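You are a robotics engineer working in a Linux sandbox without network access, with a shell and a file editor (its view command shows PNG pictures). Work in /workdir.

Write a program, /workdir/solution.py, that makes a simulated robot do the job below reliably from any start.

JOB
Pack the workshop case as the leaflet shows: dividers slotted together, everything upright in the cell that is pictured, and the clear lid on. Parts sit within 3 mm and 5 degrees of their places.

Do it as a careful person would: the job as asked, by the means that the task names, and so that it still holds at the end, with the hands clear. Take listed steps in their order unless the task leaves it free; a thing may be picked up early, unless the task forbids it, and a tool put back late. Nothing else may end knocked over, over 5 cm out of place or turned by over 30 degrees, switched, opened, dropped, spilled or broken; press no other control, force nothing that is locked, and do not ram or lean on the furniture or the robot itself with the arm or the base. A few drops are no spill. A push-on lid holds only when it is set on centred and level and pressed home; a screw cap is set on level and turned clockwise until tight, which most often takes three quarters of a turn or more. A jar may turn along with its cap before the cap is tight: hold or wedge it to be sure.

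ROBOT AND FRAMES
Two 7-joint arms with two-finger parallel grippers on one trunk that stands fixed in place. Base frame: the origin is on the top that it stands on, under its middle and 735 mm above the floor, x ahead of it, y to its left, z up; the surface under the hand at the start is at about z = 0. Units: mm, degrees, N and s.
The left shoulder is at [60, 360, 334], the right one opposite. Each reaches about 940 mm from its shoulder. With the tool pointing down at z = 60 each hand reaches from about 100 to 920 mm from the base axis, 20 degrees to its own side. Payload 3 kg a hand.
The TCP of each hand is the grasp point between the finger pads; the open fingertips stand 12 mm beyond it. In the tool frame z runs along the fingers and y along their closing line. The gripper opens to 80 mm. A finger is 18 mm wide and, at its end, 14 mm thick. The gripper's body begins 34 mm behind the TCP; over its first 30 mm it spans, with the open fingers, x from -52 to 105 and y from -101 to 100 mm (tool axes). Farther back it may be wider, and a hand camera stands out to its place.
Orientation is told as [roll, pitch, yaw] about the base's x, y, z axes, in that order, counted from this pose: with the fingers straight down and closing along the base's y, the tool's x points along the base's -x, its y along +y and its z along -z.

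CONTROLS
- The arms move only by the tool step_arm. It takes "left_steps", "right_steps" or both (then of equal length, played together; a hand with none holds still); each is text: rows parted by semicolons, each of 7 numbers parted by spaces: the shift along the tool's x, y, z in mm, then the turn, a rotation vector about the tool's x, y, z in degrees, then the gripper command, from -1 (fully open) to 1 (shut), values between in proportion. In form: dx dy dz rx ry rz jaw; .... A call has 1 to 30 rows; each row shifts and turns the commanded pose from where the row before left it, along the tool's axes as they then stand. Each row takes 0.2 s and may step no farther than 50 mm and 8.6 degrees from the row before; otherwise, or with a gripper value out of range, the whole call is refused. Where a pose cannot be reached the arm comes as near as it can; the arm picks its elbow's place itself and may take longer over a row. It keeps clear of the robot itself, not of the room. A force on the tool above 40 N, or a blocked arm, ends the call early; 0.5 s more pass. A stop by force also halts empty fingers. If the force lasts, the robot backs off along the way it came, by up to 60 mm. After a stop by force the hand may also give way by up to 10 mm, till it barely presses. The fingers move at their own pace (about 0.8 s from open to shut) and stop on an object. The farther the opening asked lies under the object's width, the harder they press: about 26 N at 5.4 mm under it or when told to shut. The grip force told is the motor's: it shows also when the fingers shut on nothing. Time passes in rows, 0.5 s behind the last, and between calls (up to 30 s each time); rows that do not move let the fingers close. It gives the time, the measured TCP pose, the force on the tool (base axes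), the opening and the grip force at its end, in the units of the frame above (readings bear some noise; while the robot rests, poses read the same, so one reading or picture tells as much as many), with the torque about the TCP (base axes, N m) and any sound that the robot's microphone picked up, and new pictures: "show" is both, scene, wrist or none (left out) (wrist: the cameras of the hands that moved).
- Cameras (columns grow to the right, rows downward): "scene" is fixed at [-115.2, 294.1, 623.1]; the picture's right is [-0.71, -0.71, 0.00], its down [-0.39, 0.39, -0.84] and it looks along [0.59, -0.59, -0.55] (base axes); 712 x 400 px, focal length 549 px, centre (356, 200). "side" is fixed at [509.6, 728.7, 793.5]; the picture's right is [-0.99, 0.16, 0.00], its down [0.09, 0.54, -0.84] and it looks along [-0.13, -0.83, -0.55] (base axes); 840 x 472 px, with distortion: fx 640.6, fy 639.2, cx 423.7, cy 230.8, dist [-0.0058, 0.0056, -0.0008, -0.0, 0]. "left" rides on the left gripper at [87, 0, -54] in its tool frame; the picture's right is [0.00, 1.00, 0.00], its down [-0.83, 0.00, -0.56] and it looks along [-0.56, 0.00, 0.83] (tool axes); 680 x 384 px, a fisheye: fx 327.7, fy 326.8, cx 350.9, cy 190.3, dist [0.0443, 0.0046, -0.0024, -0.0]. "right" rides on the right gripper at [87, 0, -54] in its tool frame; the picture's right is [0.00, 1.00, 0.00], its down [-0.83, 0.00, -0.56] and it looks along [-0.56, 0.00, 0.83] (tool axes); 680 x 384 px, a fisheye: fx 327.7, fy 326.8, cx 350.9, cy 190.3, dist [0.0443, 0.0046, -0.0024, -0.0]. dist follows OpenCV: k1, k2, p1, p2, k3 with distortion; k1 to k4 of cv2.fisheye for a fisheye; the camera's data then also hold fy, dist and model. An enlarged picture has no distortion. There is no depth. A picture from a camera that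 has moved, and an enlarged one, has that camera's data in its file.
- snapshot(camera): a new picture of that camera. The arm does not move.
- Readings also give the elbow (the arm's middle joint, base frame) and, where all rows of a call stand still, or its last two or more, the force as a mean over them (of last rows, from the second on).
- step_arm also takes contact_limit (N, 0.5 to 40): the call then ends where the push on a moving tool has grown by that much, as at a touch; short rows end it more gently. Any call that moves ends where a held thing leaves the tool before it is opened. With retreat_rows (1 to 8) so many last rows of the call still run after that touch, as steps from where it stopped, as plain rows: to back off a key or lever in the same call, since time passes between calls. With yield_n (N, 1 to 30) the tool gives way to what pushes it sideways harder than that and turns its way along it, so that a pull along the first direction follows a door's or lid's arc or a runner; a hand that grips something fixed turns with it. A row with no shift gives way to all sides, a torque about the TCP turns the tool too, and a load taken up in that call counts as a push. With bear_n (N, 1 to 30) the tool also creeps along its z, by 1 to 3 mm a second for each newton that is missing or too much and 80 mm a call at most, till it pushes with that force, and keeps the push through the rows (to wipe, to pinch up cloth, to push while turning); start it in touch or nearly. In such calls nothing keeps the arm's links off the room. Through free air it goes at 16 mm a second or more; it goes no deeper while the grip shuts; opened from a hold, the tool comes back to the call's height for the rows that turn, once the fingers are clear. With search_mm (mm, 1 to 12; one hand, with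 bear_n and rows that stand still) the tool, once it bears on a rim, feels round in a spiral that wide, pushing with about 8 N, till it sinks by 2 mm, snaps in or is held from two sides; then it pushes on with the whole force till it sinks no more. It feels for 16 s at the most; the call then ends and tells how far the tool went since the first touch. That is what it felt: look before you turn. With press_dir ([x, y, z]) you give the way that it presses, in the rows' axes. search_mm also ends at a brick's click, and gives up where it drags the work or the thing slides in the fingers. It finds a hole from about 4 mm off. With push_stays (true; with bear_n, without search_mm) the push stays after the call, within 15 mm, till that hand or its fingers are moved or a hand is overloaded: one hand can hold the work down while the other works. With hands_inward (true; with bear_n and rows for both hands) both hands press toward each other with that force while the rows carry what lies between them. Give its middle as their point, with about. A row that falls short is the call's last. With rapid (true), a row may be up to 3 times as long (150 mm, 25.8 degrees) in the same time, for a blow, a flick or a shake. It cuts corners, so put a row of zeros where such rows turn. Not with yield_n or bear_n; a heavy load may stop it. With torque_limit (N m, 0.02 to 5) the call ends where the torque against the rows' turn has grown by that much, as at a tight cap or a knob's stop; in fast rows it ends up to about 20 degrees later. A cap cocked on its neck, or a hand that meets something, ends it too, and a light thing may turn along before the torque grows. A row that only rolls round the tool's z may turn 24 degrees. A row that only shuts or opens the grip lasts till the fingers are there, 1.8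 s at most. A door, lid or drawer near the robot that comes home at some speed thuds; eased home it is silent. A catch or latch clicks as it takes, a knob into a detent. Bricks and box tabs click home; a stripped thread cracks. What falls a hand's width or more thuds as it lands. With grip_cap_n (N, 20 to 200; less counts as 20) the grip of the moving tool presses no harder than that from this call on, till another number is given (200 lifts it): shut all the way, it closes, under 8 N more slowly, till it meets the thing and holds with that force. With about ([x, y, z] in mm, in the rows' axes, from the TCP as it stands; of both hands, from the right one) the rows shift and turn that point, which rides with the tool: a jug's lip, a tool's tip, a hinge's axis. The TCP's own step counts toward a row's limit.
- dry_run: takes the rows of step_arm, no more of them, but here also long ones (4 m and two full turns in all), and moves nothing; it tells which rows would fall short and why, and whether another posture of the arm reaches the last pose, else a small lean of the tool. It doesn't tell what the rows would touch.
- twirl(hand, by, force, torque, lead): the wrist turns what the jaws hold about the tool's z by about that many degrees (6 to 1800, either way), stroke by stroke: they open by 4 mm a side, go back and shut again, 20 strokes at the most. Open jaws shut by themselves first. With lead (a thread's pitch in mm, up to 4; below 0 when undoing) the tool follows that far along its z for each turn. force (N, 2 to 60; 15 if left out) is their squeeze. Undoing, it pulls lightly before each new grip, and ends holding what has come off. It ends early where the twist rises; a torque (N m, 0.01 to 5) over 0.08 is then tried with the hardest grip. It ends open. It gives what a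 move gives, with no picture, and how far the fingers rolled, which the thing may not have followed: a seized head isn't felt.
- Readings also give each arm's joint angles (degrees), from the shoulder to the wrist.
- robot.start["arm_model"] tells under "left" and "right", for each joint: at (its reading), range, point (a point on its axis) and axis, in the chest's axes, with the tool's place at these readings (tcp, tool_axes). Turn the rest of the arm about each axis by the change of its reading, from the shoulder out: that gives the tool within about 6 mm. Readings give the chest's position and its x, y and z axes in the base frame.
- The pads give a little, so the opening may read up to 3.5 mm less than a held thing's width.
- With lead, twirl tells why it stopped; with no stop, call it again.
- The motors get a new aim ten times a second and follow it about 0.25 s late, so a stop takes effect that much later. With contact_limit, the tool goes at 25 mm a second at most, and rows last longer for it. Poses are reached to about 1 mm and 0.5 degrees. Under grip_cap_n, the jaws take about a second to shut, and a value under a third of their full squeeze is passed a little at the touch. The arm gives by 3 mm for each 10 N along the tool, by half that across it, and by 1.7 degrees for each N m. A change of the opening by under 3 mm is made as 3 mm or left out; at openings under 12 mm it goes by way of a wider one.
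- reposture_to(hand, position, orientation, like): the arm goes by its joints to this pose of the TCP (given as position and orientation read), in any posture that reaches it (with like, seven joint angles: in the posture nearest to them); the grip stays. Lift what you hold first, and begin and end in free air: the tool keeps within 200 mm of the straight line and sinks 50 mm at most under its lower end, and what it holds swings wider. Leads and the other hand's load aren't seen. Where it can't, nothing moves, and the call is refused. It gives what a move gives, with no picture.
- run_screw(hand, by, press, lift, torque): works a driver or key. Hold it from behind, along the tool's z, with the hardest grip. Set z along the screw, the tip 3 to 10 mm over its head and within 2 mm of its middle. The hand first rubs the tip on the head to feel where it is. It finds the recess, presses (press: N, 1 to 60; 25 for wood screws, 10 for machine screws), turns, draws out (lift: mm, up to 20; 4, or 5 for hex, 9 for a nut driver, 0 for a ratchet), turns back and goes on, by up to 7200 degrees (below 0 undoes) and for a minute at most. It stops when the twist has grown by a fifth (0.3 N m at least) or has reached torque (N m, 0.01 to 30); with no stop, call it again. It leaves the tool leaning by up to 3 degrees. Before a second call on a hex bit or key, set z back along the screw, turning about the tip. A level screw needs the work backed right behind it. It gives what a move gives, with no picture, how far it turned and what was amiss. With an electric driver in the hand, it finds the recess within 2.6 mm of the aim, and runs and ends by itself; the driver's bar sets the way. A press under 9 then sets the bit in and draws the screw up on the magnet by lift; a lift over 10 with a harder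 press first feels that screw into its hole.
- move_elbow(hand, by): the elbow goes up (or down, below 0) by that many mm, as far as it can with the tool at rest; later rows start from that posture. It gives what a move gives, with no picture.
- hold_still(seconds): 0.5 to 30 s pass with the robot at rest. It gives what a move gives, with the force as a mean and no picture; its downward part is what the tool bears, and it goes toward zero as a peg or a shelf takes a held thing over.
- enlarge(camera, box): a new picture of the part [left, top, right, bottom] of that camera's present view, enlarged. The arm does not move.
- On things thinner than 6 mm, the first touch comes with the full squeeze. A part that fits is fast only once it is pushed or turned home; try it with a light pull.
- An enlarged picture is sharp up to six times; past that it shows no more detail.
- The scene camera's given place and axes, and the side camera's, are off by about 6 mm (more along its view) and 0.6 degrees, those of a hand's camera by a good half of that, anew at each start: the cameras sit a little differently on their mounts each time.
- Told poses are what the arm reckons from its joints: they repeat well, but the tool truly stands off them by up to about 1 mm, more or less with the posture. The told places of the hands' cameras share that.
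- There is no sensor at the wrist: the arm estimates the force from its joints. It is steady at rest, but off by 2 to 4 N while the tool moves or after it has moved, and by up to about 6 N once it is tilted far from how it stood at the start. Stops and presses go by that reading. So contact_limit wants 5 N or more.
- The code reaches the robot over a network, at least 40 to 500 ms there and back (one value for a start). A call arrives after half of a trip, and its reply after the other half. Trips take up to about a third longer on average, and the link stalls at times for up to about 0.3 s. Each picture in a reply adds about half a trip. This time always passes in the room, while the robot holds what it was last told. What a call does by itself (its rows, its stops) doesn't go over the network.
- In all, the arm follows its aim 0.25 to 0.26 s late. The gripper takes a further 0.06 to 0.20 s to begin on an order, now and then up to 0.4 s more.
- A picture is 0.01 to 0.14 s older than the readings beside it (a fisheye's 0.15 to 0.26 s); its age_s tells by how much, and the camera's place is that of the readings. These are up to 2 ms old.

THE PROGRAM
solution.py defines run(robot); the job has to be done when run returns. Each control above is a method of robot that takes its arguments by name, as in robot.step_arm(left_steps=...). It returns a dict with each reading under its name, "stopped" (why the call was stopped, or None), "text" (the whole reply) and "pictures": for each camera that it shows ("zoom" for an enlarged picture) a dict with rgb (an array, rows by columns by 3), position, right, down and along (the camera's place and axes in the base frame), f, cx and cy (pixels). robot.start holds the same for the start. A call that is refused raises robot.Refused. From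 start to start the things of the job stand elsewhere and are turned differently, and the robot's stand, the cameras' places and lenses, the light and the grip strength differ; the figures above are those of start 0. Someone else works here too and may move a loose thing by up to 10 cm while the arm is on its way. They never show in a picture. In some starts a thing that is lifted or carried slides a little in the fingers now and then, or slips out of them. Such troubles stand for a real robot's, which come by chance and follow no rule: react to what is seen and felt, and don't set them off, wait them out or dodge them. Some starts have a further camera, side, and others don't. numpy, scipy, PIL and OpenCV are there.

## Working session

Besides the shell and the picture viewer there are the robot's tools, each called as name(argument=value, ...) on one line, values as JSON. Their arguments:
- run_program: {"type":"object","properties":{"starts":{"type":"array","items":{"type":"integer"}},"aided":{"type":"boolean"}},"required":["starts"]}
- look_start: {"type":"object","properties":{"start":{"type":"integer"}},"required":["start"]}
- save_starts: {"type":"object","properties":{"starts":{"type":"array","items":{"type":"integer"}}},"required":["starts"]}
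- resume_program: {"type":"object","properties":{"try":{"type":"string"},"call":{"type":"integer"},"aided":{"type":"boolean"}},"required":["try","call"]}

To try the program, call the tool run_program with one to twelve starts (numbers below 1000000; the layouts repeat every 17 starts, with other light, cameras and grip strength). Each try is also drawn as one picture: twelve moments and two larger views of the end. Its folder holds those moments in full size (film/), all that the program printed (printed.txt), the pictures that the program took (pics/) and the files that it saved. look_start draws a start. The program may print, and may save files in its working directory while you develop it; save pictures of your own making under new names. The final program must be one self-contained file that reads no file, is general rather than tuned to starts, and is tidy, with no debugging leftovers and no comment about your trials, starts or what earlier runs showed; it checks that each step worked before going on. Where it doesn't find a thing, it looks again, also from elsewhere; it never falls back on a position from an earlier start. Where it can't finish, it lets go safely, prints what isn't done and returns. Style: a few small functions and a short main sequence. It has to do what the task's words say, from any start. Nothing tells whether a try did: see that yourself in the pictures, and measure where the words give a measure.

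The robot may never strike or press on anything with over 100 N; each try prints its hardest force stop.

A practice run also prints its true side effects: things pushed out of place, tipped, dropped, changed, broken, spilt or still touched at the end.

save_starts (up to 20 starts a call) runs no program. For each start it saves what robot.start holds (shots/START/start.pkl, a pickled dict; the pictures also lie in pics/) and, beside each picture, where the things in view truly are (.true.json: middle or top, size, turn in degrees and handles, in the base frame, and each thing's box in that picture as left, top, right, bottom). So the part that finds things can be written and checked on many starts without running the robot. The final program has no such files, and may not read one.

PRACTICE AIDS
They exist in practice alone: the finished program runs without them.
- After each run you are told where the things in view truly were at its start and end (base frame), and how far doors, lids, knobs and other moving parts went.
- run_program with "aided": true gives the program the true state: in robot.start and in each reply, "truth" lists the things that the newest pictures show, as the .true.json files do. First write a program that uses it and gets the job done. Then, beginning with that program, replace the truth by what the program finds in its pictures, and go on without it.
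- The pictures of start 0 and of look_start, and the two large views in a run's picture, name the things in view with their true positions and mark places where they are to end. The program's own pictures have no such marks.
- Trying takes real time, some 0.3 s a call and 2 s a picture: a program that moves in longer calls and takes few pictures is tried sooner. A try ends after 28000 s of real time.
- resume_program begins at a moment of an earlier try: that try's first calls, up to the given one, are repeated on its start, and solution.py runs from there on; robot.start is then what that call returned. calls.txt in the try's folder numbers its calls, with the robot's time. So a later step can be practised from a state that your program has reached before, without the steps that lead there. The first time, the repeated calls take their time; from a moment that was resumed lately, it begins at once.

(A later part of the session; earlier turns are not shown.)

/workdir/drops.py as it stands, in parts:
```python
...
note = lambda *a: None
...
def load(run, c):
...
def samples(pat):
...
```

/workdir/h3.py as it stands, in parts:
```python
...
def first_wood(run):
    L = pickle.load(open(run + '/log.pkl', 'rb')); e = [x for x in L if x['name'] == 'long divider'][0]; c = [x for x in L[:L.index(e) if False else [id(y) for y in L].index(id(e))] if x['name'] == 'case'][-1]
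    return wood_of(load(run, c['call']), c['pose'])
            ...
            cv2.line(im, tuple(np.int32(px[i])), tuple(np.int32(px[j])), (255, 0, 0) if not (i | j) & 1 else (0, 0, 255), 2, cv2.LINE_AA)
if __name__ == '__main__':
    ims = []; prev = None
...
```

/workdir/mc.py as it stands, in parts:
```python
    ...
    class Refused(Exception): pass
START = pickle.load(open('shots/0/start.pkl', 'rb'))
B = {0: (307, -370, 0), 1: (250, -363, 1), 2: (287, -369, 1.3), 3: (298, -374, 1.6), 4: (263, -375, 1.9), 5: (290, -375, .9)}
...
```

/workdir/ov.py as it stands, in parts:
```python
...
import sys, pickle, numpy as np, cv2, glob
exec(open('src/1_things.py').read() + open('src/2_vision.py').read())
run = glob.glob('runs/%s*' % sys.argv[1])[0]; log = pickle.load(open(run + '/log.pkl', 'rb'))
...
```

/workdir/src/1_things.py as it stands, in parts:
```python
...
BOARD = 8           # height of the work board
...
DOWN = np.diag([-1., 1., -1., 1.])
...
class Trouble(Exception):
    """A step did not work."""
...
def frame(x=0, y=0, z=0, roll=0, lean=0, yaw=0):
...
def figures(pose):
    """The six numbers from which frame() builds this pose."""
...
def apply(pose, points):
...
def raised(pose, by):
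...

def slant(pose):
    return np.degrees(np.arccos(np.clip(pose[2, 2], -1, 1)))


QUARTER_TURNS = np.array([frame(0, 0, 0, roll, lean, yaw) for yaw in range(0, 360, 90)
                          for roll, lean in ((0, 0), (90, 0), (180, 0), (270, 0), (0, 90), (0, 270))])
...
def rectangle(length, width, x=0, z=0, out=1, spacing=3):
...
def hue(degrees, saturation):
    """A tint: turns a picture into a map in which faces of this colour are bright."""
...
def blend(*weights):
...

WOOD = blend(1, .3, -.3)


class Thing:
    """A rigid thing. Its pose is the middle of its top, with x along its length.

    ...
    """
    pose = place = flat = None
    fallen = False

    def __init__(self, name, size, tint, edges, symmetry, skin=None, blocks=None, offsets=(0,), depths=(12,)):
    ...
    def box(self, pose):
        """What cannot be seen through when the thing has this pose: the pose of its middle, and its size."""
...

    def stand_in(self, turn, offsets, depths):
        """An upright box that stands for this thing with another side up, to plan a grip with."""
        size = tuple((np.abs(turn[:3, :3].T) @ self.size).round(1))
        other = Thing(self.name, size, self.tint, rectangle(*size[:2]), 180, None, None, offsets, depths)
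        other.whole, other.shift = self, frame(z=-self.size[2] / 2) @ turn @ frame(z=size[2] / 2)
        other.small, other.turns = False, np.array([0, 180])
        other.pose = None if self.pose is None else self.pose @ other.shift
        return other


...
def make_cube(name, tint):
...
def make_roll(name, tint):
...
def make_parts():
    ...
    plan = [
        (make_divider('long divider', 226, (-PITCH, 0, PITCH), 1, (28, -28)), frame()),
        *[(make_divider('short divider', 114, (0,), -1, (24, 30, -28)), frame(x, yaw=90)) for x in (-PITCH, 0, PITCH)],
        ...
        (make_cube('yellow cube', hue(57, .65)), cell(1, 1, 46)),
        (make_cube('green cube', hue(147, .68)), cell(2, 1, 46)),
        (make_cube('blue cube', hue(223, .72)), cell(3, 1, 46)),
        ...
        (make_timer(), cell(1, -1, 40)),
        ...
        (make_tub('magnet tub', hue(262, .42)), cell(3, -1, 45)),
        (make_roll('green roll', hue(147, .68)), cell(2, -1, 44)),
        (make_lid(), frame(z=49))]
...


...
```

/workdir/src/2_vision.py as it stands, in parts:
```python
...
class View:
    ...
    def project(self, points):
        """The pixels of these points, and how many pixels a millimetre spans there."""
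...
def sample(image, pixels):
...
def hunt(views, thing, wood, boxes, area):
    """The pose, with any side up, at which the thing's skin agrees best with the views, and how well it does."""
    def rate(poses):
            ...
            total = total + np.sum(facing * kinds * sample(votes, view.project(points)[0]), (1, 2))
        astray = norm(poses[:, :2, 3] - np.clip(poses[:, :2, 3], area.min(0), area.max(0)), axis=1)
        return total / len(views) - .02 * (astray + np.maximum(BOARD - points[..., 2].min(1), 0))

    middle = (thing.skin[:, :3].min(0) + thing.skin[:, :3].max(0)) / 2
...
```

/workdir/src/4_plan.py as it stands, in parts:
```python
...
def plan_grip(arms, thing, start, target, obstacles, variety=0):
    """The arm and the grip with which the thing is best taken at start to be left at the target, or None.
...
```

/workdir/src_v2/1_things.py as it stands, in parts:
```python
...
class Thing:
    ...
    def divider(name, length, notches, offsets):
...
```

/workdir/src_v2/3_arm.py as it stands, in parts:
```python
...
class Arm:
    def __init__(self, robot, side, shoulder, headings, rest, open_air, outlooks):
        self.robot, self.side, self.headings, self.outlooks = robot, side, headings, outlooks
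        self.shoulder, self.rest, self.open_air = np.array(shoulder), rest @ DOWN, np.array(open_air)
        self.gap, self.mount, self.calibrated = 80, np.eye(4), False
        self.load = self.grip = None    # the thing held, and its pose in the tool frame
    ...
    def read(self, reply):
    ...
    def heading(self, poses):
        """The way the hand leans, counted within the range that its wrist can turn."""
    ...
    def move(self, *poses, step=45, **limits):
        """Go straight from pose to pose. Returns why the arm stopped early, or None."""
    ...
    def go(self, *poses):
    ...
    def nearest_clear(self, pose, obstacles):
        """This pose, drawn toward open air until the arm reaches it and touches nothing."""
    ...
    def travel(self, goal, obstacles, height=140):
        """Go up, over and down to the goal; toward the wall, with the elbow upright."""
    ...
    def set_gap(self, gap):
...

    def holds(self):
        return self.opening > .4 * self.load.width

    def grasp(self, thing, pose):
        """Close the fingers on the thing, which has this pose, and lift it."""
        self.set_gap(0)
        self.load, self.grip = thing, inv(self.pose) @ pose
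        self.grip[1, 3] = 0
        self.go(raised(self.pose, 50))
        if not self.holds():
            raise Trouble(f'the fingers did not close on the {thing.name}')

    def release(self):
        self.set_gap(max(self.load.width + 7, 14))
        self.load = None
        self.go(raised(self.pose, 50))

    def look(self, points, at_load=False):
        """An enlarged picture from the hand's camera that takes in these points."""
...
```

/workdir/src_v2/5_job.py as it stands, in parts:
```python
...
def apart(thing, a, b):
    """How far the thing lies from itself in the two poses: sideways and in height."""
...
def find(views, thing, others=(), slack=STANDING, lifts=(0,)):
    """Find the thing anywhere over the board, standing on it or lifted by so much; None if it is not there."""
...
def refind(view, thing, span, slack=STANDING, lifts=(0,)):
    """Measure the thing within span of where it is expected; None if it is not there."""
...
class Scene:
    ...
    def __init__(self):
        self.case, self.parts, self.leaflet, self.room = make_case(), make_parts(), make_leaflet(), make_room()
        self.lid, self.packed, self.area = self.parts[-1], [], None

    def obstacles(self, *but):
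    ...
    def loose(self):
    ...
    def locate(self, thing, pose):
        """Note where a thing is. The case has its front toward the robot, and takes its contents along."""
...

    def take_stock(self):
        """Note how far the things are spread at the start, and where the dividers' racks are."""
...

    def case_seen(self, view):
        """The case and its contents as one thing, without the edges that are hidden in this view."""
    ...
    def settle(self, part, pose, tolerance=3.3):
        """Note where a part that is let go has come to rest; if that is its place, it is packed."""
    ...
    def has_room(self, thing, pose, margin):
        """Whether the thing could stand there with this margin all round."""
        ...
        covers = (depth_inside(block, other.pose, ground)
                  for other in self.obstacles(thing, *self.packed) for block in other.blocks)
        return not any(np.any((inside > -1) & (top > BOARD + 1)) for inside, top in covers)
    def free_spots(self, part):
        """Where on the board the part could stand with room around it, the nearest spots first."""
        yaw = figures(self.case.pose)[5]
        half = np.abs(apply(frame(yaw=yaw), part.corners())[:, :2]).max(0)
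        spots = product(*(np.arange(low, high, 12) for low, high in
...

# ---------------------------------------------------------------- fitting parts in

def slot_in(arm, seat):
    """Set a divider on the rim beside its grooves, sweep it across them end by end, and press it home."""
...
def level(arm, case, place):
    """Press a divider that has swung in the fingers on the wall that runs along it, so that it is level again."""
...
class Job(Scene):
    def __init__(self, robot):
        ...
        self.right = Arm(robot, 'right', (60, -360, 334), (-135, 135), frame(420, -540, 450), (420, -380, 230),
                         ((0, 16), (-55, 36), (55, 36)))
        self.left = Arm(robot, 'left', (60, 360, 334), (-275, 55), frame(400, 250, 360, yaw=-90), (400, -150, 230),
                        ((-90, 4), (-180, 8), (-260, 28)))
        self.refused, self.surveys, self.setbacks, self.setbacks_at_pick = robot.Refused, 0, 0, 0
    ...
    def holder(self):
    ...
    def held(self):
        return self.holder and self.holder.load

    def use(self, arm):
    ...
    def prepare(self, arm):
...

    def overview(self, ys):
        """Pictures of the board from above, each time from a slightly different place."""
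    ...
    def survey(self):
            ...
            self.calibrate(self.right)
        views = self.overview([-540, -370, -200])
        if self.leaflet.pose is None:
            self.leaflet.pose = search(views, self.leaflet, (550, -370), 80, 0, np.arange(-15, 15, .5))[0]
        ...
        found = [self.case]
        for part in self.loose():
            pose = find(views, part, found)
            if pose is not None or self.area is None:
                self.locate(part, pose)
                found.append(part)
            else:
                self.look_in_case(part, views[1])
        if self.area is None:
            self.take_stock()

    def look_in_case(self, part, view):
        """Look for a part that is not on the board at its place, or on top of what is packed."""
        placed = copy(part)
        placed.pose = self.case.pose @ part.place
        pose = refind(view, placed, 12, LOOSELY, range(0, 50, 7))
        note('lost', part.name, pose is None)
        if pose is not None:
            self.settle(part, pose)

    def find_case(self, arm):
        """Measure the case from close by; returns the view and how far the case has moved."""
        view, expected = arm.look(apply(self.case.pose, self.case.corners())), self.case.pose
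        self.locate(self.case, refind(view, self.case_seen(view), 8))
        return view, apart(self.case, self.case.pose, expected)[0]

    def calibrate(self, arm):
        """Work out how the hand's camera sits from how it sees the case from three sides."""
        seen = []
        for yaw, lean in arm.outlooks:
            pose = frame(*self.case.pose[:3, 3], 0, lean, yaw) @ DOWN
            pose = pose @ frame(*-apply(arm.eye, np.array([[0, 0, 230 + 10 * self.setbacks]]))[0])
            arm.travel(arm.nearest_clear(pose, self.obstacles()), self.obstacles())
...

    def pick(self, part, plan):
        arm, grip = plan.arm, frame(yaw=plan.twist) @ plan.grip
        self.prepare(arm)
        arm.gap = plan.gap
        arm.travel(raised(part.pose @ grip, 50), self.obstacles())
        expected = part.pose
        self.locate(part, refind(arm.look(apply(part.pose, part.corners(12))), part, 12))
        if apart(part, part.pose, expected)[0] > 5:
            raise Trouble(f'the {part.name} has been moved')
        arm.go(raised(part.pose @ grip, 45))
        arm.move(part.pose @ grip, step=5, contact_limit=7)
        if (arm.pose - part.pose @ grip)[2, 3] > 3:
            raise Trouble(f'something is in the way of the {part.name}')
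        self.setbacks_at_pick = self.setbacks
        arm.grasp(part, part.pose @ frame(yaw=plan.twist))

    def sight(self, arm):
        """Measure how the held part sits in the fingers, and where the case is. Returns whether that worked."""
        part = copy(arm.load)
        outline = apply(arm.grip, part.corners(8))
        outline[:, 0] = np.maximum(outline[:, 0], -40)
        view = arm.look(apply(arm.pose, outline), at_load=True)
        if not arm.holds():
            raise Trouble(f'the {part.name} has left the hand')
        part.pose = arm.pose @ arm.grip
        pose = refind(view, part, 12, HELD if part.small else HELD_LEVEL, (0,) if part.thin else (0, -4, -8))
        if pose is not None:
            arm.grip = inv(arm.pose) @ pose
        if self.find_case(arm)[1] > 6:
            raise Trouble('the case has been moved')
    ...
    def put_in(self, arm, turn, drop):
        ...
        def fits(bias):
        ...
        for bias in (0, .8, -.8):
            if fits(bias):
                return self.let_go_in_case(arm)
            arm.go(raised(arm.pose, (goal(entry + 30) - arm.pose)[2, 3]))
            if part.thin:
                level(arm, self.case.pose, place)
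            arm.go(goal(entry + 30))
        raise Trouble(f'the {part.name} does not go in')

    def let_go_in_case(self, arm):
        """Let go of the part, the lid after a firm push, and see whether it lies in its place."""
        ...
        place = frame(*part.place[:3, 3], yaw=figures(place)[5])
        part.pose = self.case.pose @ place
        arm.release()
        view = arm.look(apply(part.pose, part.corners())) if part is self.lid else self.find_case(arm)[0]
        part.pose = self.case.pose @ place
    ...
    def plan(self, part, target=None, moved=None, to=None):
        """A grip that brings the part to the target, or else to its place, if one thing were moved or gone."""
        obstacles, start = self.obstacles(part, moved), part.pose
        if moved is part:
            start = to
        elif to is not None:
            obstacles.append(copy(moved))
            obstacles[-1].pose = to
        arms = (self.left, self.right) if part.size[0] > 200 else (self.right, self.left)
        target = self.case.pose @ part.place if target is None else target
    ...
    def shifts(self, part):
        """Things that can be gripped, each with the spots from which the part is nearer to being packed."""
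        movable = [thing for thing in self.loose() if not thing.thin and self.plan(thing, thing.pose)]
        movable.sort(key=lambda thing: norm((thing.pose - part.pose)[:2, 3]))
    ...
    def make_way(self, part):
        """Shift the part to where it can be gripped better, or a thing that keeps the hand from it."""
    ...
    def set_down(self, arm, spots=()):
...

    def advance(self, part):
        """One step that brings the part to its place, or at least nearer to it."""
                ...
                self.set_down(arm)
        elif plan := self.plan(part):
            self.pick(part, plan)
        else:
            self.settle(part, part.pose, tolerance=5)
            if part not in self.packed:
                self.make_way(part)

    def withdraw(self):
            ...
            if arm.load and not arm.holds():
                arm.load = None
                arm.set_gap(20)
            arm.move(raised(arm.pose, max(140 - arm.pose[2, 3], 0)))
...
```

```bash
cd /workdir && cat > ed.py <<'E'
def sub(path, *pairs):
    s = open(path).read()
    for a, b in pairs:
        assert s.count(a) == 1, (path, a, s.count(a))
        s = s.replace(a, b)
    open(path, 'w').write(s)
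def cut(path, start, end, new):
    s = open(path).read(); assert s.count(start) == 1, (start, s.count(start))
    a = s.index(start); b = s.index(end, a)
    open(path, 'w').write(s[:a] + new + s[b:])
E
python3 - <<'E'
from ed import *
sub('src/1_things.py',
("    fallen = False\n", "    astray = False      # it has fallen, or is not known to stand upright\n"),
("WOOD = blend(1, .3, -.3)\n", "WOOD, GREEN = blend(1, .3, -.3), hue(147, .68)\n"),
("make_cube('green cube', hue(147, .68))", "make_cube('green cube', GREEN)"),
("make_roll('green roll', hue(147, .68))", "make_roll('green roll', GREEN)"),
("rectangle(*size[:2]), 180, None, None, offsets, depths)", "rectangle(*size[:2]), 360, None, None, offsets, depths)"),
("other.whole, other.shift = self, frame(", "other.whole, other.shift = self.whole, frame("),
('''    def stand_in(self''', '''    def at(self, pose):
        """This thing as it would be at another pose."""
        other = copy(self)
        other.pose = pose
        return other

    def stand_in(self'''),
('''        other.pose = None if self.pose is None else self.pose @ other.shift
        return other
''', '''        return other if self.pose is None else other.at(self.pose @ other.shift)
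'''),
('''def slant(pose):''', '''def backed(tool, by):
    """The tool's pose so far back along the steepest line that runs between its fingers."""
    up = np.cross(tool[:3, 1], np.cross((0, 0, 1), tool[:3, 1]))
    return frame(*by * up / norm(up)) @ tool


def slant(pose):'''))
sub('src/2_vision.py',
("""        astray = norm(poses[:, :2, 3] - np.clip(poses[:, :2, 3], area.min(0), area.max(0)), axis=1)
        return total / len(views) - .02 * (astray + np.maximum(BOARD - points[..., 2].min(1), 0))
""", """        outside = norm(poses[:, :2, 3] - np.clip(poses[:, :2, 3], area.min(0), area.max(0)), axis=1)
        sunken = np.maximum(BOARD - points[..., 2].min(1), 0)
        return total / len(views) + .01 * poses[:, 2, 2] - .02 * (outside + sunken)
"""))
cut('src/3_arm.py', "    def holds(self):", "    def release(self):", '''    def holds(self):
        return self.opening > .4 * self.load.width

    def grasp(self, thing, pose, grip, further=0):
        """Come down on the thing, which has this pose, and close the fingers on it."""
        goal = pose @ grip
        self.go(backed(goal, 45))
        self.move(backed(goal, -further), step=5, contact_limit=7)
        if (self.pose - goal)[2, 3] > 3:
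            self.go(backed(goal, 45))
            raise Trouble(f'something is in the way of the {thing.name}')
        self.set_gap(0)
        self.load, self.grip = thing, inv(self.pose) @ pose
        self.grip[1, 3] = 0
        if not self.holds():
            raise Trouble(f'the fingers did not close on the {thing.name}')

''')
sub('src/3_arm.py',
("def __init__(self, robot, side, shoulder, headings, rest, open_air, outlooks):\n", "def __init__(self, robot, side, shoulder, headings, rest, open_air, outlooks, meeting):\n"),
("        self.gap, self.mount, self.calibrated = 80,", "        self.meeting = meeting          # where it holds a divider out to the other hand\n        self.gap, self.mount, self.calibrated = 80,"))
open('src/4_plan.py', 'a').write('''

def stand_ins(part):
    """What to take a fallen part for when it is gripped and set down, the best first.

    A small part may be set on an edge from which it rocks upright, or else on another side than now.
    """
    if part.thin and slant(part.pose) > 50:
        return [part.stand_in(frame(roll=90), np.arange(9 - part.size[0] / 2, part.size[0] / 2 - 8, 8), (-3,))]
    if not part.small:
        return [part]
    ranked = []
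    for spin, side, tilt in product(range(0, 90, 15 if part.round else 90), QUARTER_TURNS, (0, 15, -15, 28, -28)):
        turn = frame(yaw=spin) @ side @ frame(lean=tilt)
        pose = part.pose @ turn
        if abs(pose[2, 1]) < .55 and slant(pose) < 80 and not (tilt and slant(side) > 45):
            middle = np.abs(turn[:3, 2]) @ part.size / 2
            depths = middle + np.array((5, 0) if part.round and slant(turn) > 5 else (3, -3, -9, -14))
            cost = 10 * slant(side) + abs(tilt) + slant(pose) / 2 + 100 * abs(pose[2, 1])
            ranked.append((cost, part.stand_in(turn, (0,), depths[depths > 7])))
    return [stand_in for _, stand_in in sorted(ranked, key=itemgetter(0))]


def plan_handover(arms, divider, seat, obstacles):
    """For a divider that lies flat: a grip by its edges, and one by its faces for the other hand; or None."""
    for giver, taker in permutations(arms):
        give = plan_grip([giver], divider.flat, divider.pose @ divider.flat.shift, giver.meeting, obstacles)
        if give:
            hand = Thing('hand', (44, 300, 0), None, None, 360).at(raised(frame(*(giver.meeting @ give.grip)[:3, 3]), 20))
            take = plan_grip([taker], divider, giver.meeting @ inv(divider.flat.shift), seat, [hand, *obstacles])
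            if take:
                return give, take
''')
P = 'src/5_job.py'
sub(P, ("self.lid, self.packed, self.area = self.parts[-1], [], None", "self.lid, self.packed, self.area, self.wood = self.parts[-1], [], None, None"))
cut(P, "    def take_stock(self):", "    def case_seen(", '''    def take_stock(self, view):
        """Note how far the things are spread at the start, where the dividers' racks are, and the wood's colour."""
        self.area = np.vstack([apply(part.pose, part.corners()) for part in self.parts])[:, :2]
        self.room.blocks += [(*(part.pose @ frame(end * part.size[0]))[:2, 3], 16, 18, BOARD + 10, 0, 0)
                             for part in self.parts if part.thin for end in (-.32, .32)]
        rim = view.project(apply(self.case.pose, rectangle(227, 115)[:, :3]))[0]
        self.wood = np.median(sample(view.rgb, rim[None])[0], axis=0)

    def lookalikes(self, part):
        """Boxes round what could be mistaken for the part."""
        def colour(thing):
            return thing.tint if thing.coloured else thing.thin

        boxes = [other.box(other.pose) for other in self.parts if other is not part and colour(other) == colour(part)]
        boxes.append((self.leaflet.pose @ frame(-12, lean=20) @ frame(z=150), (0, 900, 300)))
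        for side in (-1, 1) if part.thin else ():
            boxes += [(self.case.pose @ frame(y=side * 57.5), (233, 5, 0)),
                      (self.case.pose @ frame(side * 113.5), (5, 121, 0))]
        return [(pose, np.add(size, 4)) for pose, size in boxes]

    def hunt_for(self, part, views):
        """Find a part that has gone astray, whichever side of it is up."""
        boxes = self.lookalikes(part)
        pose, score, side = max(((*hunt(views, side, self.wood, boxes, self.area), side)
                                 for side in (part, part.flat) if side), key=itemgetter(1))
        x, y, z, roll, lean, yaw = figures(pose)
        if abs(roll) < 7 and abs(lean) < (7 if part.small else 2):
            pose = frame(x, y, max(z, BOARD + side.size[2]), yaw=yaw)
        note('hunt', part.name, figures(pose), score, side is part, tr(part, pose))
        self.locate(part, pose @ inv(side.shift) if score > .25 else None)

''')
sub(P, ("for other in self.obstacles(thing, *self.packed)", "for other in self.obstacles(thing.whole, *self.packed)"))
cut(P, "        yaw = figures(self.case.pose)[5]\n        half", "\n\n# ---------------------------------------------------------------- fitting", '''        low, high = self.area.min(0), self.area.max(0)
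        spots = sorted(product(*map(np.arange, low + 2, high, (12, 12))), key=lambda s: norm(s - part.pose[:2, 3]))
        for spot, yaw in product(spots, figures(self.case.pose)[5] + np.arange(0, part.symmetry, 90)):
            pose = frame(*spot, BOARD + part.size[2], yaw=yaw)
            corners = apply(pose, part.corners())[:, :2]
            if np.all((corners > low) & (corners < high)) and self.has_room(part, pose, 11 if part.whole.small else 3):
                yield pose
''')
sub(P,
("((0, 16), (-55, 36), (55, 36)))", "((0, 16), (-55, 36), (55, 36)), frame(425, -100, 260, roll=45))"),
("((-90, 4), (-180, 8), (-260, 28)))", "((-90, 4), (-180, 8), (-260, 28)), frame(425, -100, 260, roll=45, yaw=180))"),
("return self.holder and self.holder.load\n", "return self.holder and self.holder.load.whole\n"),
("    def overview(self, ys):", "    def overview(self, ys=(-540, -370, -200)):"),
("        views = self.overview([-540, -370, -200])\n", "        views = self.overview()\n"))
cut(P, "        for part in self.loose():\n            pose = find(", "    def find_case(", '''        for part in self.loose():
            pose = None if part.astray else find(views, part, found)
            part.astray = pose is None and self.area is not None
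            if not part.astray:
                self.locate(part, pose)
                found.append(part)
        if self.area is None:
            self.take_stock(views[1])

    def look_round(self, part):
        """Pictures of the part from four sides."""
        arm, views, middle = self.right, [], part.box(part.pose)[0][:3, 3]
        half = min(part.size[0] / 2, 80) + 30
        for dx, dy in ((0, -150), (-100, 0), (0, 150), (100, 0)):
            pose = frame(middle[0] + dx, middle[1] + dy, 270, lean=32 + dx / 7) @ DOWN @ frame(*-arm.eye[:3, 3])
            arm.travel(arm.nearest_clear(pose, self.obstacles()), self.obstacles())
            views.append(arm.look(middle + half * np.array(list(product((-1, 1), (-1, 1), (0,))))))
        return views

    def track_down(self, part):
        """Find out how a part lies that has gone astray: it may be in its place, or stand on the board."""
        self.hunt_for(part, self.overview())
        self.hunt_for(part, self.look_round(part))
        x, y, top, _, _, yaw = figures(part.pose)
        standing = frame(x, y, BOARD + part.size[2], yaw=yaw)
        if slant(part.pose) < 1 and top < standing[2, 3] + 5 and self.has_room(part, standing, -3 * (not part.thin)):
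            part.pose, part.astray = standing, False
        else:
            self.settle(part, part.pose, tolerance=5)

''')
cut(P, "    def pick(self, part, plan):", "    def sight(self, arm):", '''    def pick(self, part, plan):
        """Grip the part and lift it. One that stands upright is first measured from close by."""
        arm, twist = plan.arm, frame(yaw=plan.twist)
        self.prepare(arm)
        arm.gap = plan.gap
        arm.travel(backed(part.pose @ twist @ plan.grip, 50), self.obstacles())
        if not part.whole.astray:
            expected = part.pose
            self.locate(part, refind(arm.look(apply(part.pose, part.corners(12))), part, 12))
            if apart(part, part.pose, expected)[0] > 5:
                raise Trouble(f'the {part.name} has been moved')
        self.setbacks_at_pick = self.setbacks
        arm.grasp(part, part.pose @ twist, plan.grip, further=9 * (part.size[2] < 5))
        arm.go(raised(arm.pose, 100 if part.whole.astray else 50))

    def hand_over(self, divider, give, take):
        """Pinch a divider that lies flat by its edges, and pass it to the other hand."""
        giver, taker = give.arm, take.arm
        self.prepare(taker)
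        self.pick(divider.flat.at(divider.pose @ divider.flat.shift), give)
        giver.travel(giver.meeting @ inv(giver.grip), self.obstacles())
        pose, taker.gap = giver.pose @ giver.grip @ inv(divider.flat.shift), 24
        taker.travel(backed(pose @ take.grip, 50), self.obstacles())
        taker.grasp(divider, pose, take.grip)
        giver.load = None
        giver.set_gap(44)
        giver.go(giver.pose @ frame(z=-60))

''')
sub(P,
("""            if fits(bias):
                return self.let_go_in_case(arm)
            arm.go(raised(arm.pose, (goal(entry + 30) - arm.pose)[2, 3]))
            if part.thin:
                level(arm, self.case.pose, place)
            arm.go(goal(entry + 30))
""", """            if part.thin and (bias or part.astray):
                level(arm, self.case.pose, place)
            arm.go(goal(entry + 30))
            if fits(bias):
                return self.let_go_in_case(arm)
            arm.go(raised(arm.pose, (goal(entry + 30) - arm.pose)[2, 3]))
"""),
("""        part.pose = self.case.pose @ place
        arm.release()
""", """        part.pose, part.astray = self.case.pose @ place, True
        arm.release()
"""),
("""        obstacles, start = self.obstacles(part, moved), part.pose
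        if moved is part:
            start = to
        elif to is not None:
            obstacles.append(copy(moved))
            obstacles[-1].pose = to
""", """        obstacles, start = self.obstacles(part.whole, moved), part.pose
        if moved is part:
            start = to
        elif to is not None:
            obstacles.append(moved.at(to))
"""),
("if not thing.thin and self.plan(thing, thing.pose)]", "if not (thing.thin or thing.astray) and self.plan(thing, thing.pose)]"),
("""        elif plan := self.plan(part):
            self.pick(part, plan)
        else:
            self.settle(part, part.pose, tolerance=5)
            if part not in self.packed:
                self.make_way(part)
""", """        elif part.astray:
            self.track_down(part)
            if part.astray and part not in self.packed:
                self.rescue(part)
        elif plan := self.plan(part):
            self.pick(part, plan)
        else:
            self.make_way(part)
"""),
("""                arm.load = None
                arm.set_gap(20)""", """                arm.load.whole.astray, arm.load = True, None
                arm.set_gap(20)"""),
("    def advance(self, part):", '''    def plan_rescue(self, part, ahead=True):
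        """How to set a fallen part down upright, or so that it can be righted next: stand-in, grip and spot."""
        def can_be_righted(pose):
            return self.plan_handover(part.at(pose)) if part.thin else self.plan_rescue(part.at(pose), False)

        for stand_in in stand_ins(part):
            upright = slant(stand_in.shift) < 45
            if (upright or ahead) and self.plan(stand_in, stand_in.pose):
                for spot in self.free_spots(stand_in):
                    plan = self.plan(stand_in, spot)
                    if plan and (upright or can_be_righted(spot @ inv(stand_in.shift))):
                        return stand_in, plan, spot

    def plan_handover(self, divider):
        return slant(divider.pose) > 50 and plan_handover(
            (self.left, self.right), divider, self.case.pose @ divider.place, self.obstacles(divider.whole))

    def rescue(self, part):
        """One step that brings a fallen part upright onto the board, or a divider upright into a hand."""
        if plan := part.thin and slant(part.pose) <= 50 and self.plan(part):
            self.pick(part, plan)
        elif plans := part.thin and self.plan_handover(part):
            self.hand_over(part, *plans)
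        elif move := self.plan_rescue(part):
            stand_in, plan, spot = move
            self.pick(stand_in, plan)
            self.set_down(plan.arm, [spot])
        else:
            raise Trouble(f'the {part.name} lies where it cannot be gripped')

    def advance(self, part):'''))
E
cat > h7.py <<'E'
"""plans for the drop samples"""
from drops import *
from h3 import first_wood
import os
tr = lambda *a: ''
class R: Refused = KeyError
def job_of(d):
    R.start = pickle.load(open('shots/0/start.pkl', 'rb')); j = Job(R)
    L = pickle.load(open(d['run'] + '/log.pkl', 'rb')); names = [p.name for p in j.parts]
    k = [x['name'] for x in L].index('long divider')
    for p, e in zip(j.parts, L[k:k + 14]): assert p.name == e['name']; p.pose = e['pose']
    j.case.pose, j.leaflet.pose = d['case'], d['leaflet']
    j.take_stock(load(d['run'], d['wide'][1])); j.wood = first_wood(d['run'])
    for i, (p, pose) in enumerate(zip(j.parts, d['poses'])):
        if i < d['index']: p.pose = j.case.pose @ p.place; j.packed.append(p)
        elif pose is not None: p.pose = pose
    return j
def desc(plan, pose):
    t = pose @ plan.grip
    return '%s head %.0f world roll/lean %s rel lean %.0f at %s' % (plan.arm.side, plan.arm.heading(t), figures(t @ DOWN)[3:5].round(), figures(plan.grip @ DOWN)[4], plan.grip[:3, 3].round())
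if __name__ == '__main__':
    F = 'v/hunted%s.pkl' % sys.argv[1][:3]; H = pickle.load(open(F, 'rb')) if os.path.exists(F) else {}; prev = None
    for k, d in enumerate(samples(sys.argv[1])):
        if d['truth']['centre'][2] > 200: continue
        j = job_of(d); part = j.parts[d['index']]
        if prev != d['run']: old = []
        prev = d['run']
        if k not in H:
            la = j.lookalikes; j.lookalikes = lambda p: la(p) + (old if p.thin or p is j.lid else [])
            j.hunt_for(part, [load(d['run'], c) for c in d['near']]); H[k] = part.pose; pickle.dump(H, open(F, 'wb'))
        part.pose = H[k]; b = part.box(part.pose); old = old + [(b[0], np.add(b[1], 4))]
        t0 = time.time(); print(k, part.name, d['truth']['centre'], 'slant %.0f' % slant(part.pose), end=': ')
        if plan := part.thin and slant(part.pose) <= 50 and j.plan(part): print('direct', desc(plan, part.pose), end='')
        elif plans := part.thin and j.plan_handover(part): print('handover', desc(plans[0], part.pose @ part.flat.shift), '->', plans[1].grip[:3, 3].round(), figures(plans[1].grip @ DOWN)[4].round(), end='')
        elif m := j.plan_rescue(part): print('move %.0f' % slant(m[0].shift), desc(m[1], m[0].pose), 'to', figures(m[2])[[0, 1, 5]].round(), end='')
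        else: print('NONE', end='')
        print(' %.1fs' % (time.time() - t0), flush=True)
E
export OMP_NUM_THREADS=1; python3 h7.py '029*' > v/o1.txt 2>&1 & python3 h7.py '030*'; wait; cat v/o1.txt
```

```text
Traceback (most recent call last):
  File "/workdir/h7.py", line 30, in <module>
    j.hunt_for(part, [load(d['run'], c) for c in d['near']]); H[k] = part.pose; pickle.dump(H, open(F, 'wb'))
    ~~~~~~~~~~^^^^^^^^^^^^^^^^^^^^^^^^^^^^^^^^^^^^^^^^^^^^^^
  File "<string>", line 858, in hunt_for
NameError: name 'tr' is not defined. Did you mean: 'str'?Traceback (most recent call last):
  File "/workdir/h7.py", line 30, in <module>
    j.hunt_for(part, [load(d['run'], c) for c in d['near']]); H[k] = part.pose; pickle.dump(H, open(F, 'wb'))
    ~~~~~~~~~~^^^^^^^^^^^^^^^^^^^^^^^^^^^^^^^^^^^^^^^^^^^^^^
  File "<string>", line 858, in hunt_for
NameError: name 'tr' is not defined. Did you mean: 'str'?
```

```bash
cd /workdir && ls && wc -l src/*.py && cat src/1_things.py
```

```text
__pycache__
body.py
d1.py
drops.py
ed.py
fitdev.py
h1.py
h2.py
h3.py
h4.py
h5.py
h6.py
h7.py
he0.npy
k2.py
kin.py
lg.sh
lib.py
m1.py
m2.py
m3.py
m4.py
m5.py
m6.py
m7.py
mc.py
mk.sh
mont.py
ortho.py
ov.py
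pics
refit.py
runs
shots
sizes.py
solution.py
src
src_v1
src_v2
start0
strip.py
summ.py
t1.py
t2.py
t3.py
tb.sh
v
  281 src/1_things.py
  234 src/2_vision.py
  160 src/3_arm.py
   98 src/4_plan.py
  548 src/5_job.py
   75 src/9_debug.py
 1396 total
"""Pack the workshop case as its leaflet shows.

Lengths are in mm, angles in degrees, poses are 4x4 matrices in the base frame.
Things are found by fitting their outlines to pictures from the hand cameras.
"""
from collections import namedtuple
from copy import copy
from itertools import chain, permutations, product
from operator import itemgetter

import cv2
import numpy as np
from numpy.linalg import inv, norm
from scipy import fft
from scipy.ndimage import gaussian_filter1d
from scipy.optimize import least_squares
from scipy.spatial.transform import Rotation

BOARD = 8           # height of the work board
WALL = -700         # y of the wall to the right
CASE_DEPTH = 28     # from the case's rim down to its floor
PITCH = 56          # from one cell to the next
CASE_DISTANCE = 285  # nearer to the robot than this, the hands hardly get at the case
DOWN = np.diag([-1., 1., -1., 1.])
DICE = np.random.default_rng(0)


class Trouble(Exception):
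    """A step did not work."""


# ---------------------------------------------------------------- geometry

def frame(x=0, y=0, z=0, roll=0, lean=0, yaw=0):
    pose = np.eye(4)
    pose[:3, :3] = Rotation.from_euler('xyz', [roll, lean, yaw], degrees=True).as_matrix()
    pose[:3, 3] = x, y, z
    return pose


def figures(pose):
    """The six numbers from which frame() builds this pose."""
    return np.r_[pose[:3, 3], Rotation.from_matrix(pose[:3, :3]).as_euler('xyz', degrees=True)]


def apply(pose, points):
    return points @ np.swapaxes(pose[..., :3, :3], -1, -2) + pose[..., None, :3, 3]


def raised(pose, by):
    return frame(z=by) @ pose


def backed(tool, by):
    """The tool's pose so far back along the steepest line that runs between its fingers."""
    up = np.cross(tool[:3, 1], np.cross((0, 0, 1), tool[:3, 1]))
    return frame(*by * up / norm(up)) @ tool


def slant(pose):
    return np.degrees(np.arccos(np.clip(pose[2, 2], -1, 1)))


QUARTER_TURNS = np.array([frame(0, 0, 0, roll, lean, yaw) for yaw in range(0, 360, 90)
                          for roll, lean in ((0, 0), (90, 0), (180, 0), (270, 0), (0, 90), (0, 270))])


# ---------------------------------------------------------------- things

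def line(start, end, normal, count):
    """Points of an edge, each with the direction that leads off the thing's face."""
    share = (np.arange(count)[:, None] + .5) / count
    return np.c_[(1 - share) * start + share * end, np.tile(normal, (count, 1))]


def rectangle(length, width, x=0, z=0, out=1, spacing=3):
    a, b = length / 2, width / 2
    along, across = max(3, int(length / spacing)), max(3, int(width / spacing))
    keep = min(a - 1.5, a * .95), max(b - 1.5, b * .5)
    return np.vstack([edge for s in (-1, 1) for edge in (
        line((x - keep[0], s * b, z), (x + keep[0], s * b, z), (0, s * out, 0), along),
        line((x + s * a, -keep[1], z), (x + s * a, keep[1], z), (s * out, 0, 0), across))])


def circle(diameter, out=1, start=0, end=360):
    angle = np.radians(np.arange(start + 3, end, 6))
    radial = np.c_[np.cos(angle), np.sin(angle), 0 * angle]
    return np.c_[radial * diameter / 2, radial * out]


def surface(size, drum=False):
    """A skin all over a box or a drum. Each row: a point, its outward direction times its share, its kind."""
    faces = []
    for axis, side in product(range(3), (-1, 1)):
        ticks = [(np.arange(n) + .5) / n - .5 for n in np.maximum(np.array(size) // 5, 2)]
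        ticks[axis] = side / 2
        spots = np.stack(np.meshgrid(*ticks), -1).reshape(-1, 3)
        normals = np.tile(np.eye(3)[axis] * side * np.prod(size) / size[axis] / len(spots), (len(spots), 1))
        if drum and axis < 2:
            angle = np.pi / 2 * (axis + 1 - side + spots[:, 1 - axis])
            spots[:, :2] = np.c_[np.cos(angle), np.sin(angle)] / 2
            normals[:, :2] = spots[:, :2] * norm(normals[0]) * np.pi / 2
        face = np.c_[(spots - (0, 0, .5)) * size, normals / 2000, np.zeros(len(spots))]
        faces.append(face[norm(spots[:, :2], axis=1) < (.51 if drum else 1)])
    return np.vstack(faces)


def seam(edges):
    """A skin along the edges of a level face: points just inside are of the first kind, just outside of the second."""
    return np.vstack([np.c_[edges[:, :3] + (2.6 * kind - 1.3) * edges[:, 3:],
                            np.tile((0, 0, 1 / len(edges), kind), (len(edges), 1))] for kind in (0, 1)])


def hue(degrees, saturation):
    """A tint: turns a picture into a map in which faces of this colour are bright."""
    def tint(rgb):
        h, s, v = cv2.split(cv2.cvtColor(rgb, cv2.COLOR_RGB2HSV))
        off = np.abs((h - degrees + 180) % 360 - 180)
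        return v * np.clip(2 - off / 14, 0, 1) * np.clip(5 * s / saturation - 3, 0, 1)
    return tint


def blend(*weights):
    return lambda rgb: rgb @ np.float32(weights)


def brightness(rgb):
    return rgb.max(-1)


WOOD, GREEN = blend(1, .3, -.3), hue(147, .68)


class Thing:
    """A rigid thing. Its pose is the middle of its top, with x along its length.

    tint, edges: how it is found when it stands upright; skin: how it is found when it has fallen.
    symmetry: the least turn after which it is the same again.
    blocks: its solid parts as (x, y, length, width, top, corner radius, slope).
    offsets, depths, turns: where along it, how far down and in which directions it may be gripped.
    """
    pose = place = flat = None
    astray = False      # it has fallen, or is not known to stand upright

    def __init__(self, name, size, tint, edges, symmetry, skin=None, blocks=None, offsets=(0,), depths=(12,)):
        self.name, self.size, self.tint, self.edges, self.skin = name, size, tint, edges, skin
        self.symmetry, self.round, self.coloured = symmetry, symmetry < 90, symmetry <= 90
        self.blocks = blocks or [(0, 0, *size[:2], 0, size[0] / 2 * self.round, 0)]
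        self.width, self.thin, self.small = self.blocks[0][3], min(size) == 3, size[0] < 60
        self.offsets, self.depths = offsets, depths
        self.turns = np.arange(0, 360, min(symmetry, 90) if self.small else 180)
        self.whole, self.shift = self, frame()

    def corners(self, margin=0):
        """The corners of the top, in the thing's own frame."""
        return np.array([(x * (self.size[0] / 2 + margin), y * (self.size[1] / 2 + margin), self.edges[:, 2].min())
                         for x, y in product((-1, 1), repeat=2)])

    def box(self, pose):
        """What cannot be seen through when the thing has this pose: the pose of its middle, and its size."""
        height = -self.blocks[-1][4] or self.size[2]
        return pose @ frame(z=-height / 2), (*self.blocks[0][2:4], height)

    def at(self, pose):
        """This thing as it would be at another pose."""
        other = copy(self)
        other.pose = pose
        return other

    def stand_in(self, turn, offsets, depths):
        """An upright box that stands for this thing with another side up, to plan a grip with."""
        size = tuple((np.abs(turn[:3, :3].T) @ self.size).round(1))
        other = Thing(self.name, size, self.tint, rectangle(*size[:2]), 360, None, None, offsets, depths)
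        other.whole, other.shift = self.whole, frame(z=-self.size[2] / 2) @ turn @ frame(z=size[2] / 2)
        other.small, other.turns = False, np.array([0, 180])
        return other if self.pose is None else other.at(self.pose @ other.shift)


def cell(column, row, top):
    """A pose in the case: columns count from the left, row 1 is the far one, -1 the near one."""
    return frame((column - 1.5) * PITCH, row * PITCH / 2, top - CASE_DEPTH)


def make_case():
    rim = np.vstack([rectangle(232.9, 120.8), rectangle(221, 109, out=-1)])
    walls = [wall for s in (-1, 1) for wall in (
        (0, s * 59.5, 241, 10, 0, 0, 0), (s * 115.5, 0, 10, 129, 0, 0, 0))]
    return Thing('case', (241, 129, 34), WOOD, rim, 180, None, walls)


def make_divider(name, length, notches, notched_edge, offsets):
    """notched_edge is 1 where the notches are cut into the top edge, -1 where into the bottom edge."""
    def outline(width, count):
        return [edge for s in (-1, 1) for edge in (
            line((-length / 2, s * width / 2, 0), (length / 2, s * width / 2, 0), (0, s, 0), 24),
            line((s * length / 2, 1 - width / 2, 0), (s * length / 2, width / 2 - 1, 0), (s, 0, 0), count))]

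    sides, gaps = rectangle(length, 3), notches if notched_edge > 0 else ()
    edges = [sides[[all(abs(x - gap) > 4 for gap in gaps) for x in sides[:, 0]]]]
    for s in (-1, 1):
        edges.append(line((s * length / 2, -.8, 0), (s * length / 2, .8, 0), (s, 0, 0), 9))
        edges += [line((x - s * 2.1, -.8, -1.2), (x - s * 2.1, .8, -1.2), (s, 0, 0), 3) for x in gaps]
    divider = Thing(name, (length, 3, 28), WOOD, np.vstack(edges), 180, seam(np.vstack(outline(3, 4))),
                    None, offsets, (16,))
    cuts = [line((x - s * 1.7, 2 * notched_edge, 0), (x - s * 1.7, 13 * notched_edge, 0), (s, 0, 0), 3 // len(notches))
            for x, s in product(notches, (-1, 1))]
    divider.flat = divider.stand_in(frame(roll=90), np.arange(length / 2 - 9, 30, -6), (-3,))
    divider.flat.skin, divider.flat.turns = seam(np.vstack(outline(28, 10) + cuts)), np.array([0])
    return divider


def make_cube(name, tint):
    return Thing(name, (50, 50, 46), tint, rectangle(49.6, 49.6), 90, surface((50, 50, 46)), None, (0, 8, -8), (14, 9))


def make_tub(name, tint):
    cap = surface((50, 50, 9), drum=True)
    return Thing(name, (50, 50, 45), tint, circle(49.3), 15, cap[cap[:, 5] >= 0], depths=(14, 9))


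def make_roll(name, tint):
    edges, skin = np.vstack([circle(49.1), circle(28.6, out=-1)[::2]]), surface((50, 50, 22), drum=True)
    rings = skin[(skin[:, 5] != 0) & (norm(skin[:, :2], axis=1) > 14)]
    return Thing(name, (50, 50, 22), tint, edges, 15, rings, depths=(8,))


def make_timer():
    across = np.array([np.cos(np.radians(198)), np.sin(np.radians(198)), 0])
    dial = np.vstack([circle(40), circle(33.4, -1, 96, 192), line((0, 5, 0), (0, 15, 0), (-1, 0, 0), 15),
                      line(5 * across, 15 * across, np.cross(across, (0, 0, 1)), 15)])
    skin = surface((50, 50, 40))
    skin[:, 6] = norm(skin[:, :3], axis=1) < 20
    return Thing('timer', (50, 50, 40), blend(0, .5, .5), dial, 360, skin, None, (0, 8, -8), (12, 9))


def make_lid():
    outline = np.vstack([rectangle(79.4, 13.4, spacing=1.5), rectangle(241, 129, z=-24, out=-1, spacing=5)])
    handle = surface((80, 14, 24))
    return Thing('lid', (241, 129, 57), blend(0, -.3, -.7), outline, 180, handle[handle[:, 5] >= 0],
                 [(0, 0, 80, 14, 0, 0, 0), (0, 0, 241, 129, -24, 0, 0)], (0, 14, 28), (18,))


def make_parts():
    """What goes into the case, in the leaflet's order, each with its place in the case."""
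    plan = [
        (make_divider('long divider', 226, (-PITCH, 0, PITCH), 1, (28, -28)), frame()),
        *[(make_divider('short divider', 114, (0,), -1, (24, 30, -28)), frame(x, yaw=90)) for x in (-PITCH, 0, PITCH)],
        (make_cube('pink cube', hue(320, .3)), cell(0, 1, 46)),
        (make_cube('yellow cube', hue(57, .65)), cell(1, 1, 46)),
        (make_cube('green cube', GREEN), cell(2, 1, 46)),
        (make_cube('blue cube', hue(223, .72)), cell(3, 1, 46)),
        (make_tub('pin tub', hue(26, .66)), cell(0, -1, 45)),
        (make_timer(), cell(1, -1, 40)),
        (make_roll('red roll', hue(358, .55)), cell(2, -1, 22)),
        (make_tub('magnet tub', hue(262, .42)), cell(3, -1, 45)),
        (make_roll('green roll', GREEN), cell(2, -1, 44)),
        (make_lid(), frame(z=49))]
    for part, place in plan:
        part.place = place
    return [part for part, _ in plan]


def make_leaflet():
    """The leaflet leans back from its foot, whose middle is its pose; x leads away from the robot."""
    slope, edges = np.tan(np.radians(70)), []
    for inset, out in ((0, 1), (7, -1), (9, 1)):    # the paper's edge and both sides of a printed line
        edges.append(line((inset / slope, -200, inset), (inset / slope, 200, inset), (-out, 0, 0), 50))
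        for z, s in product((25, 55, 85), (-1, 1)):
            y = s * (210 - inset)
            edges.append(line((z / slope - 6, y, z), (z / slope + 6, y, z), (0, s * out, 0), 8))
    return Thing('leaflet', (0, 420, -BOARD), blend(1, .5, -.5), np.vstack(edges), 360, None,
                 [(51, 0, 102, 420, 140, 0, slope), (152, 0, 100, 420, 280, 0, 0)])


def make_room():
    """What never moves: the wall, the right arm's pedestal and the workplace next to this one."""
    room = Thing('room', (0, 0, 0), None, None, 360, None, [
        (400, 0, 1000, 1600, BOARD, 0, 0), (400, WALL - 100, 1000, 200, 2000, 0, 0),
        (60, -360, 204, 204, 500, 102, 0), (400, 213, 500, 400, 115, 0, 0)])
    room.pose = frame()
    return room
```

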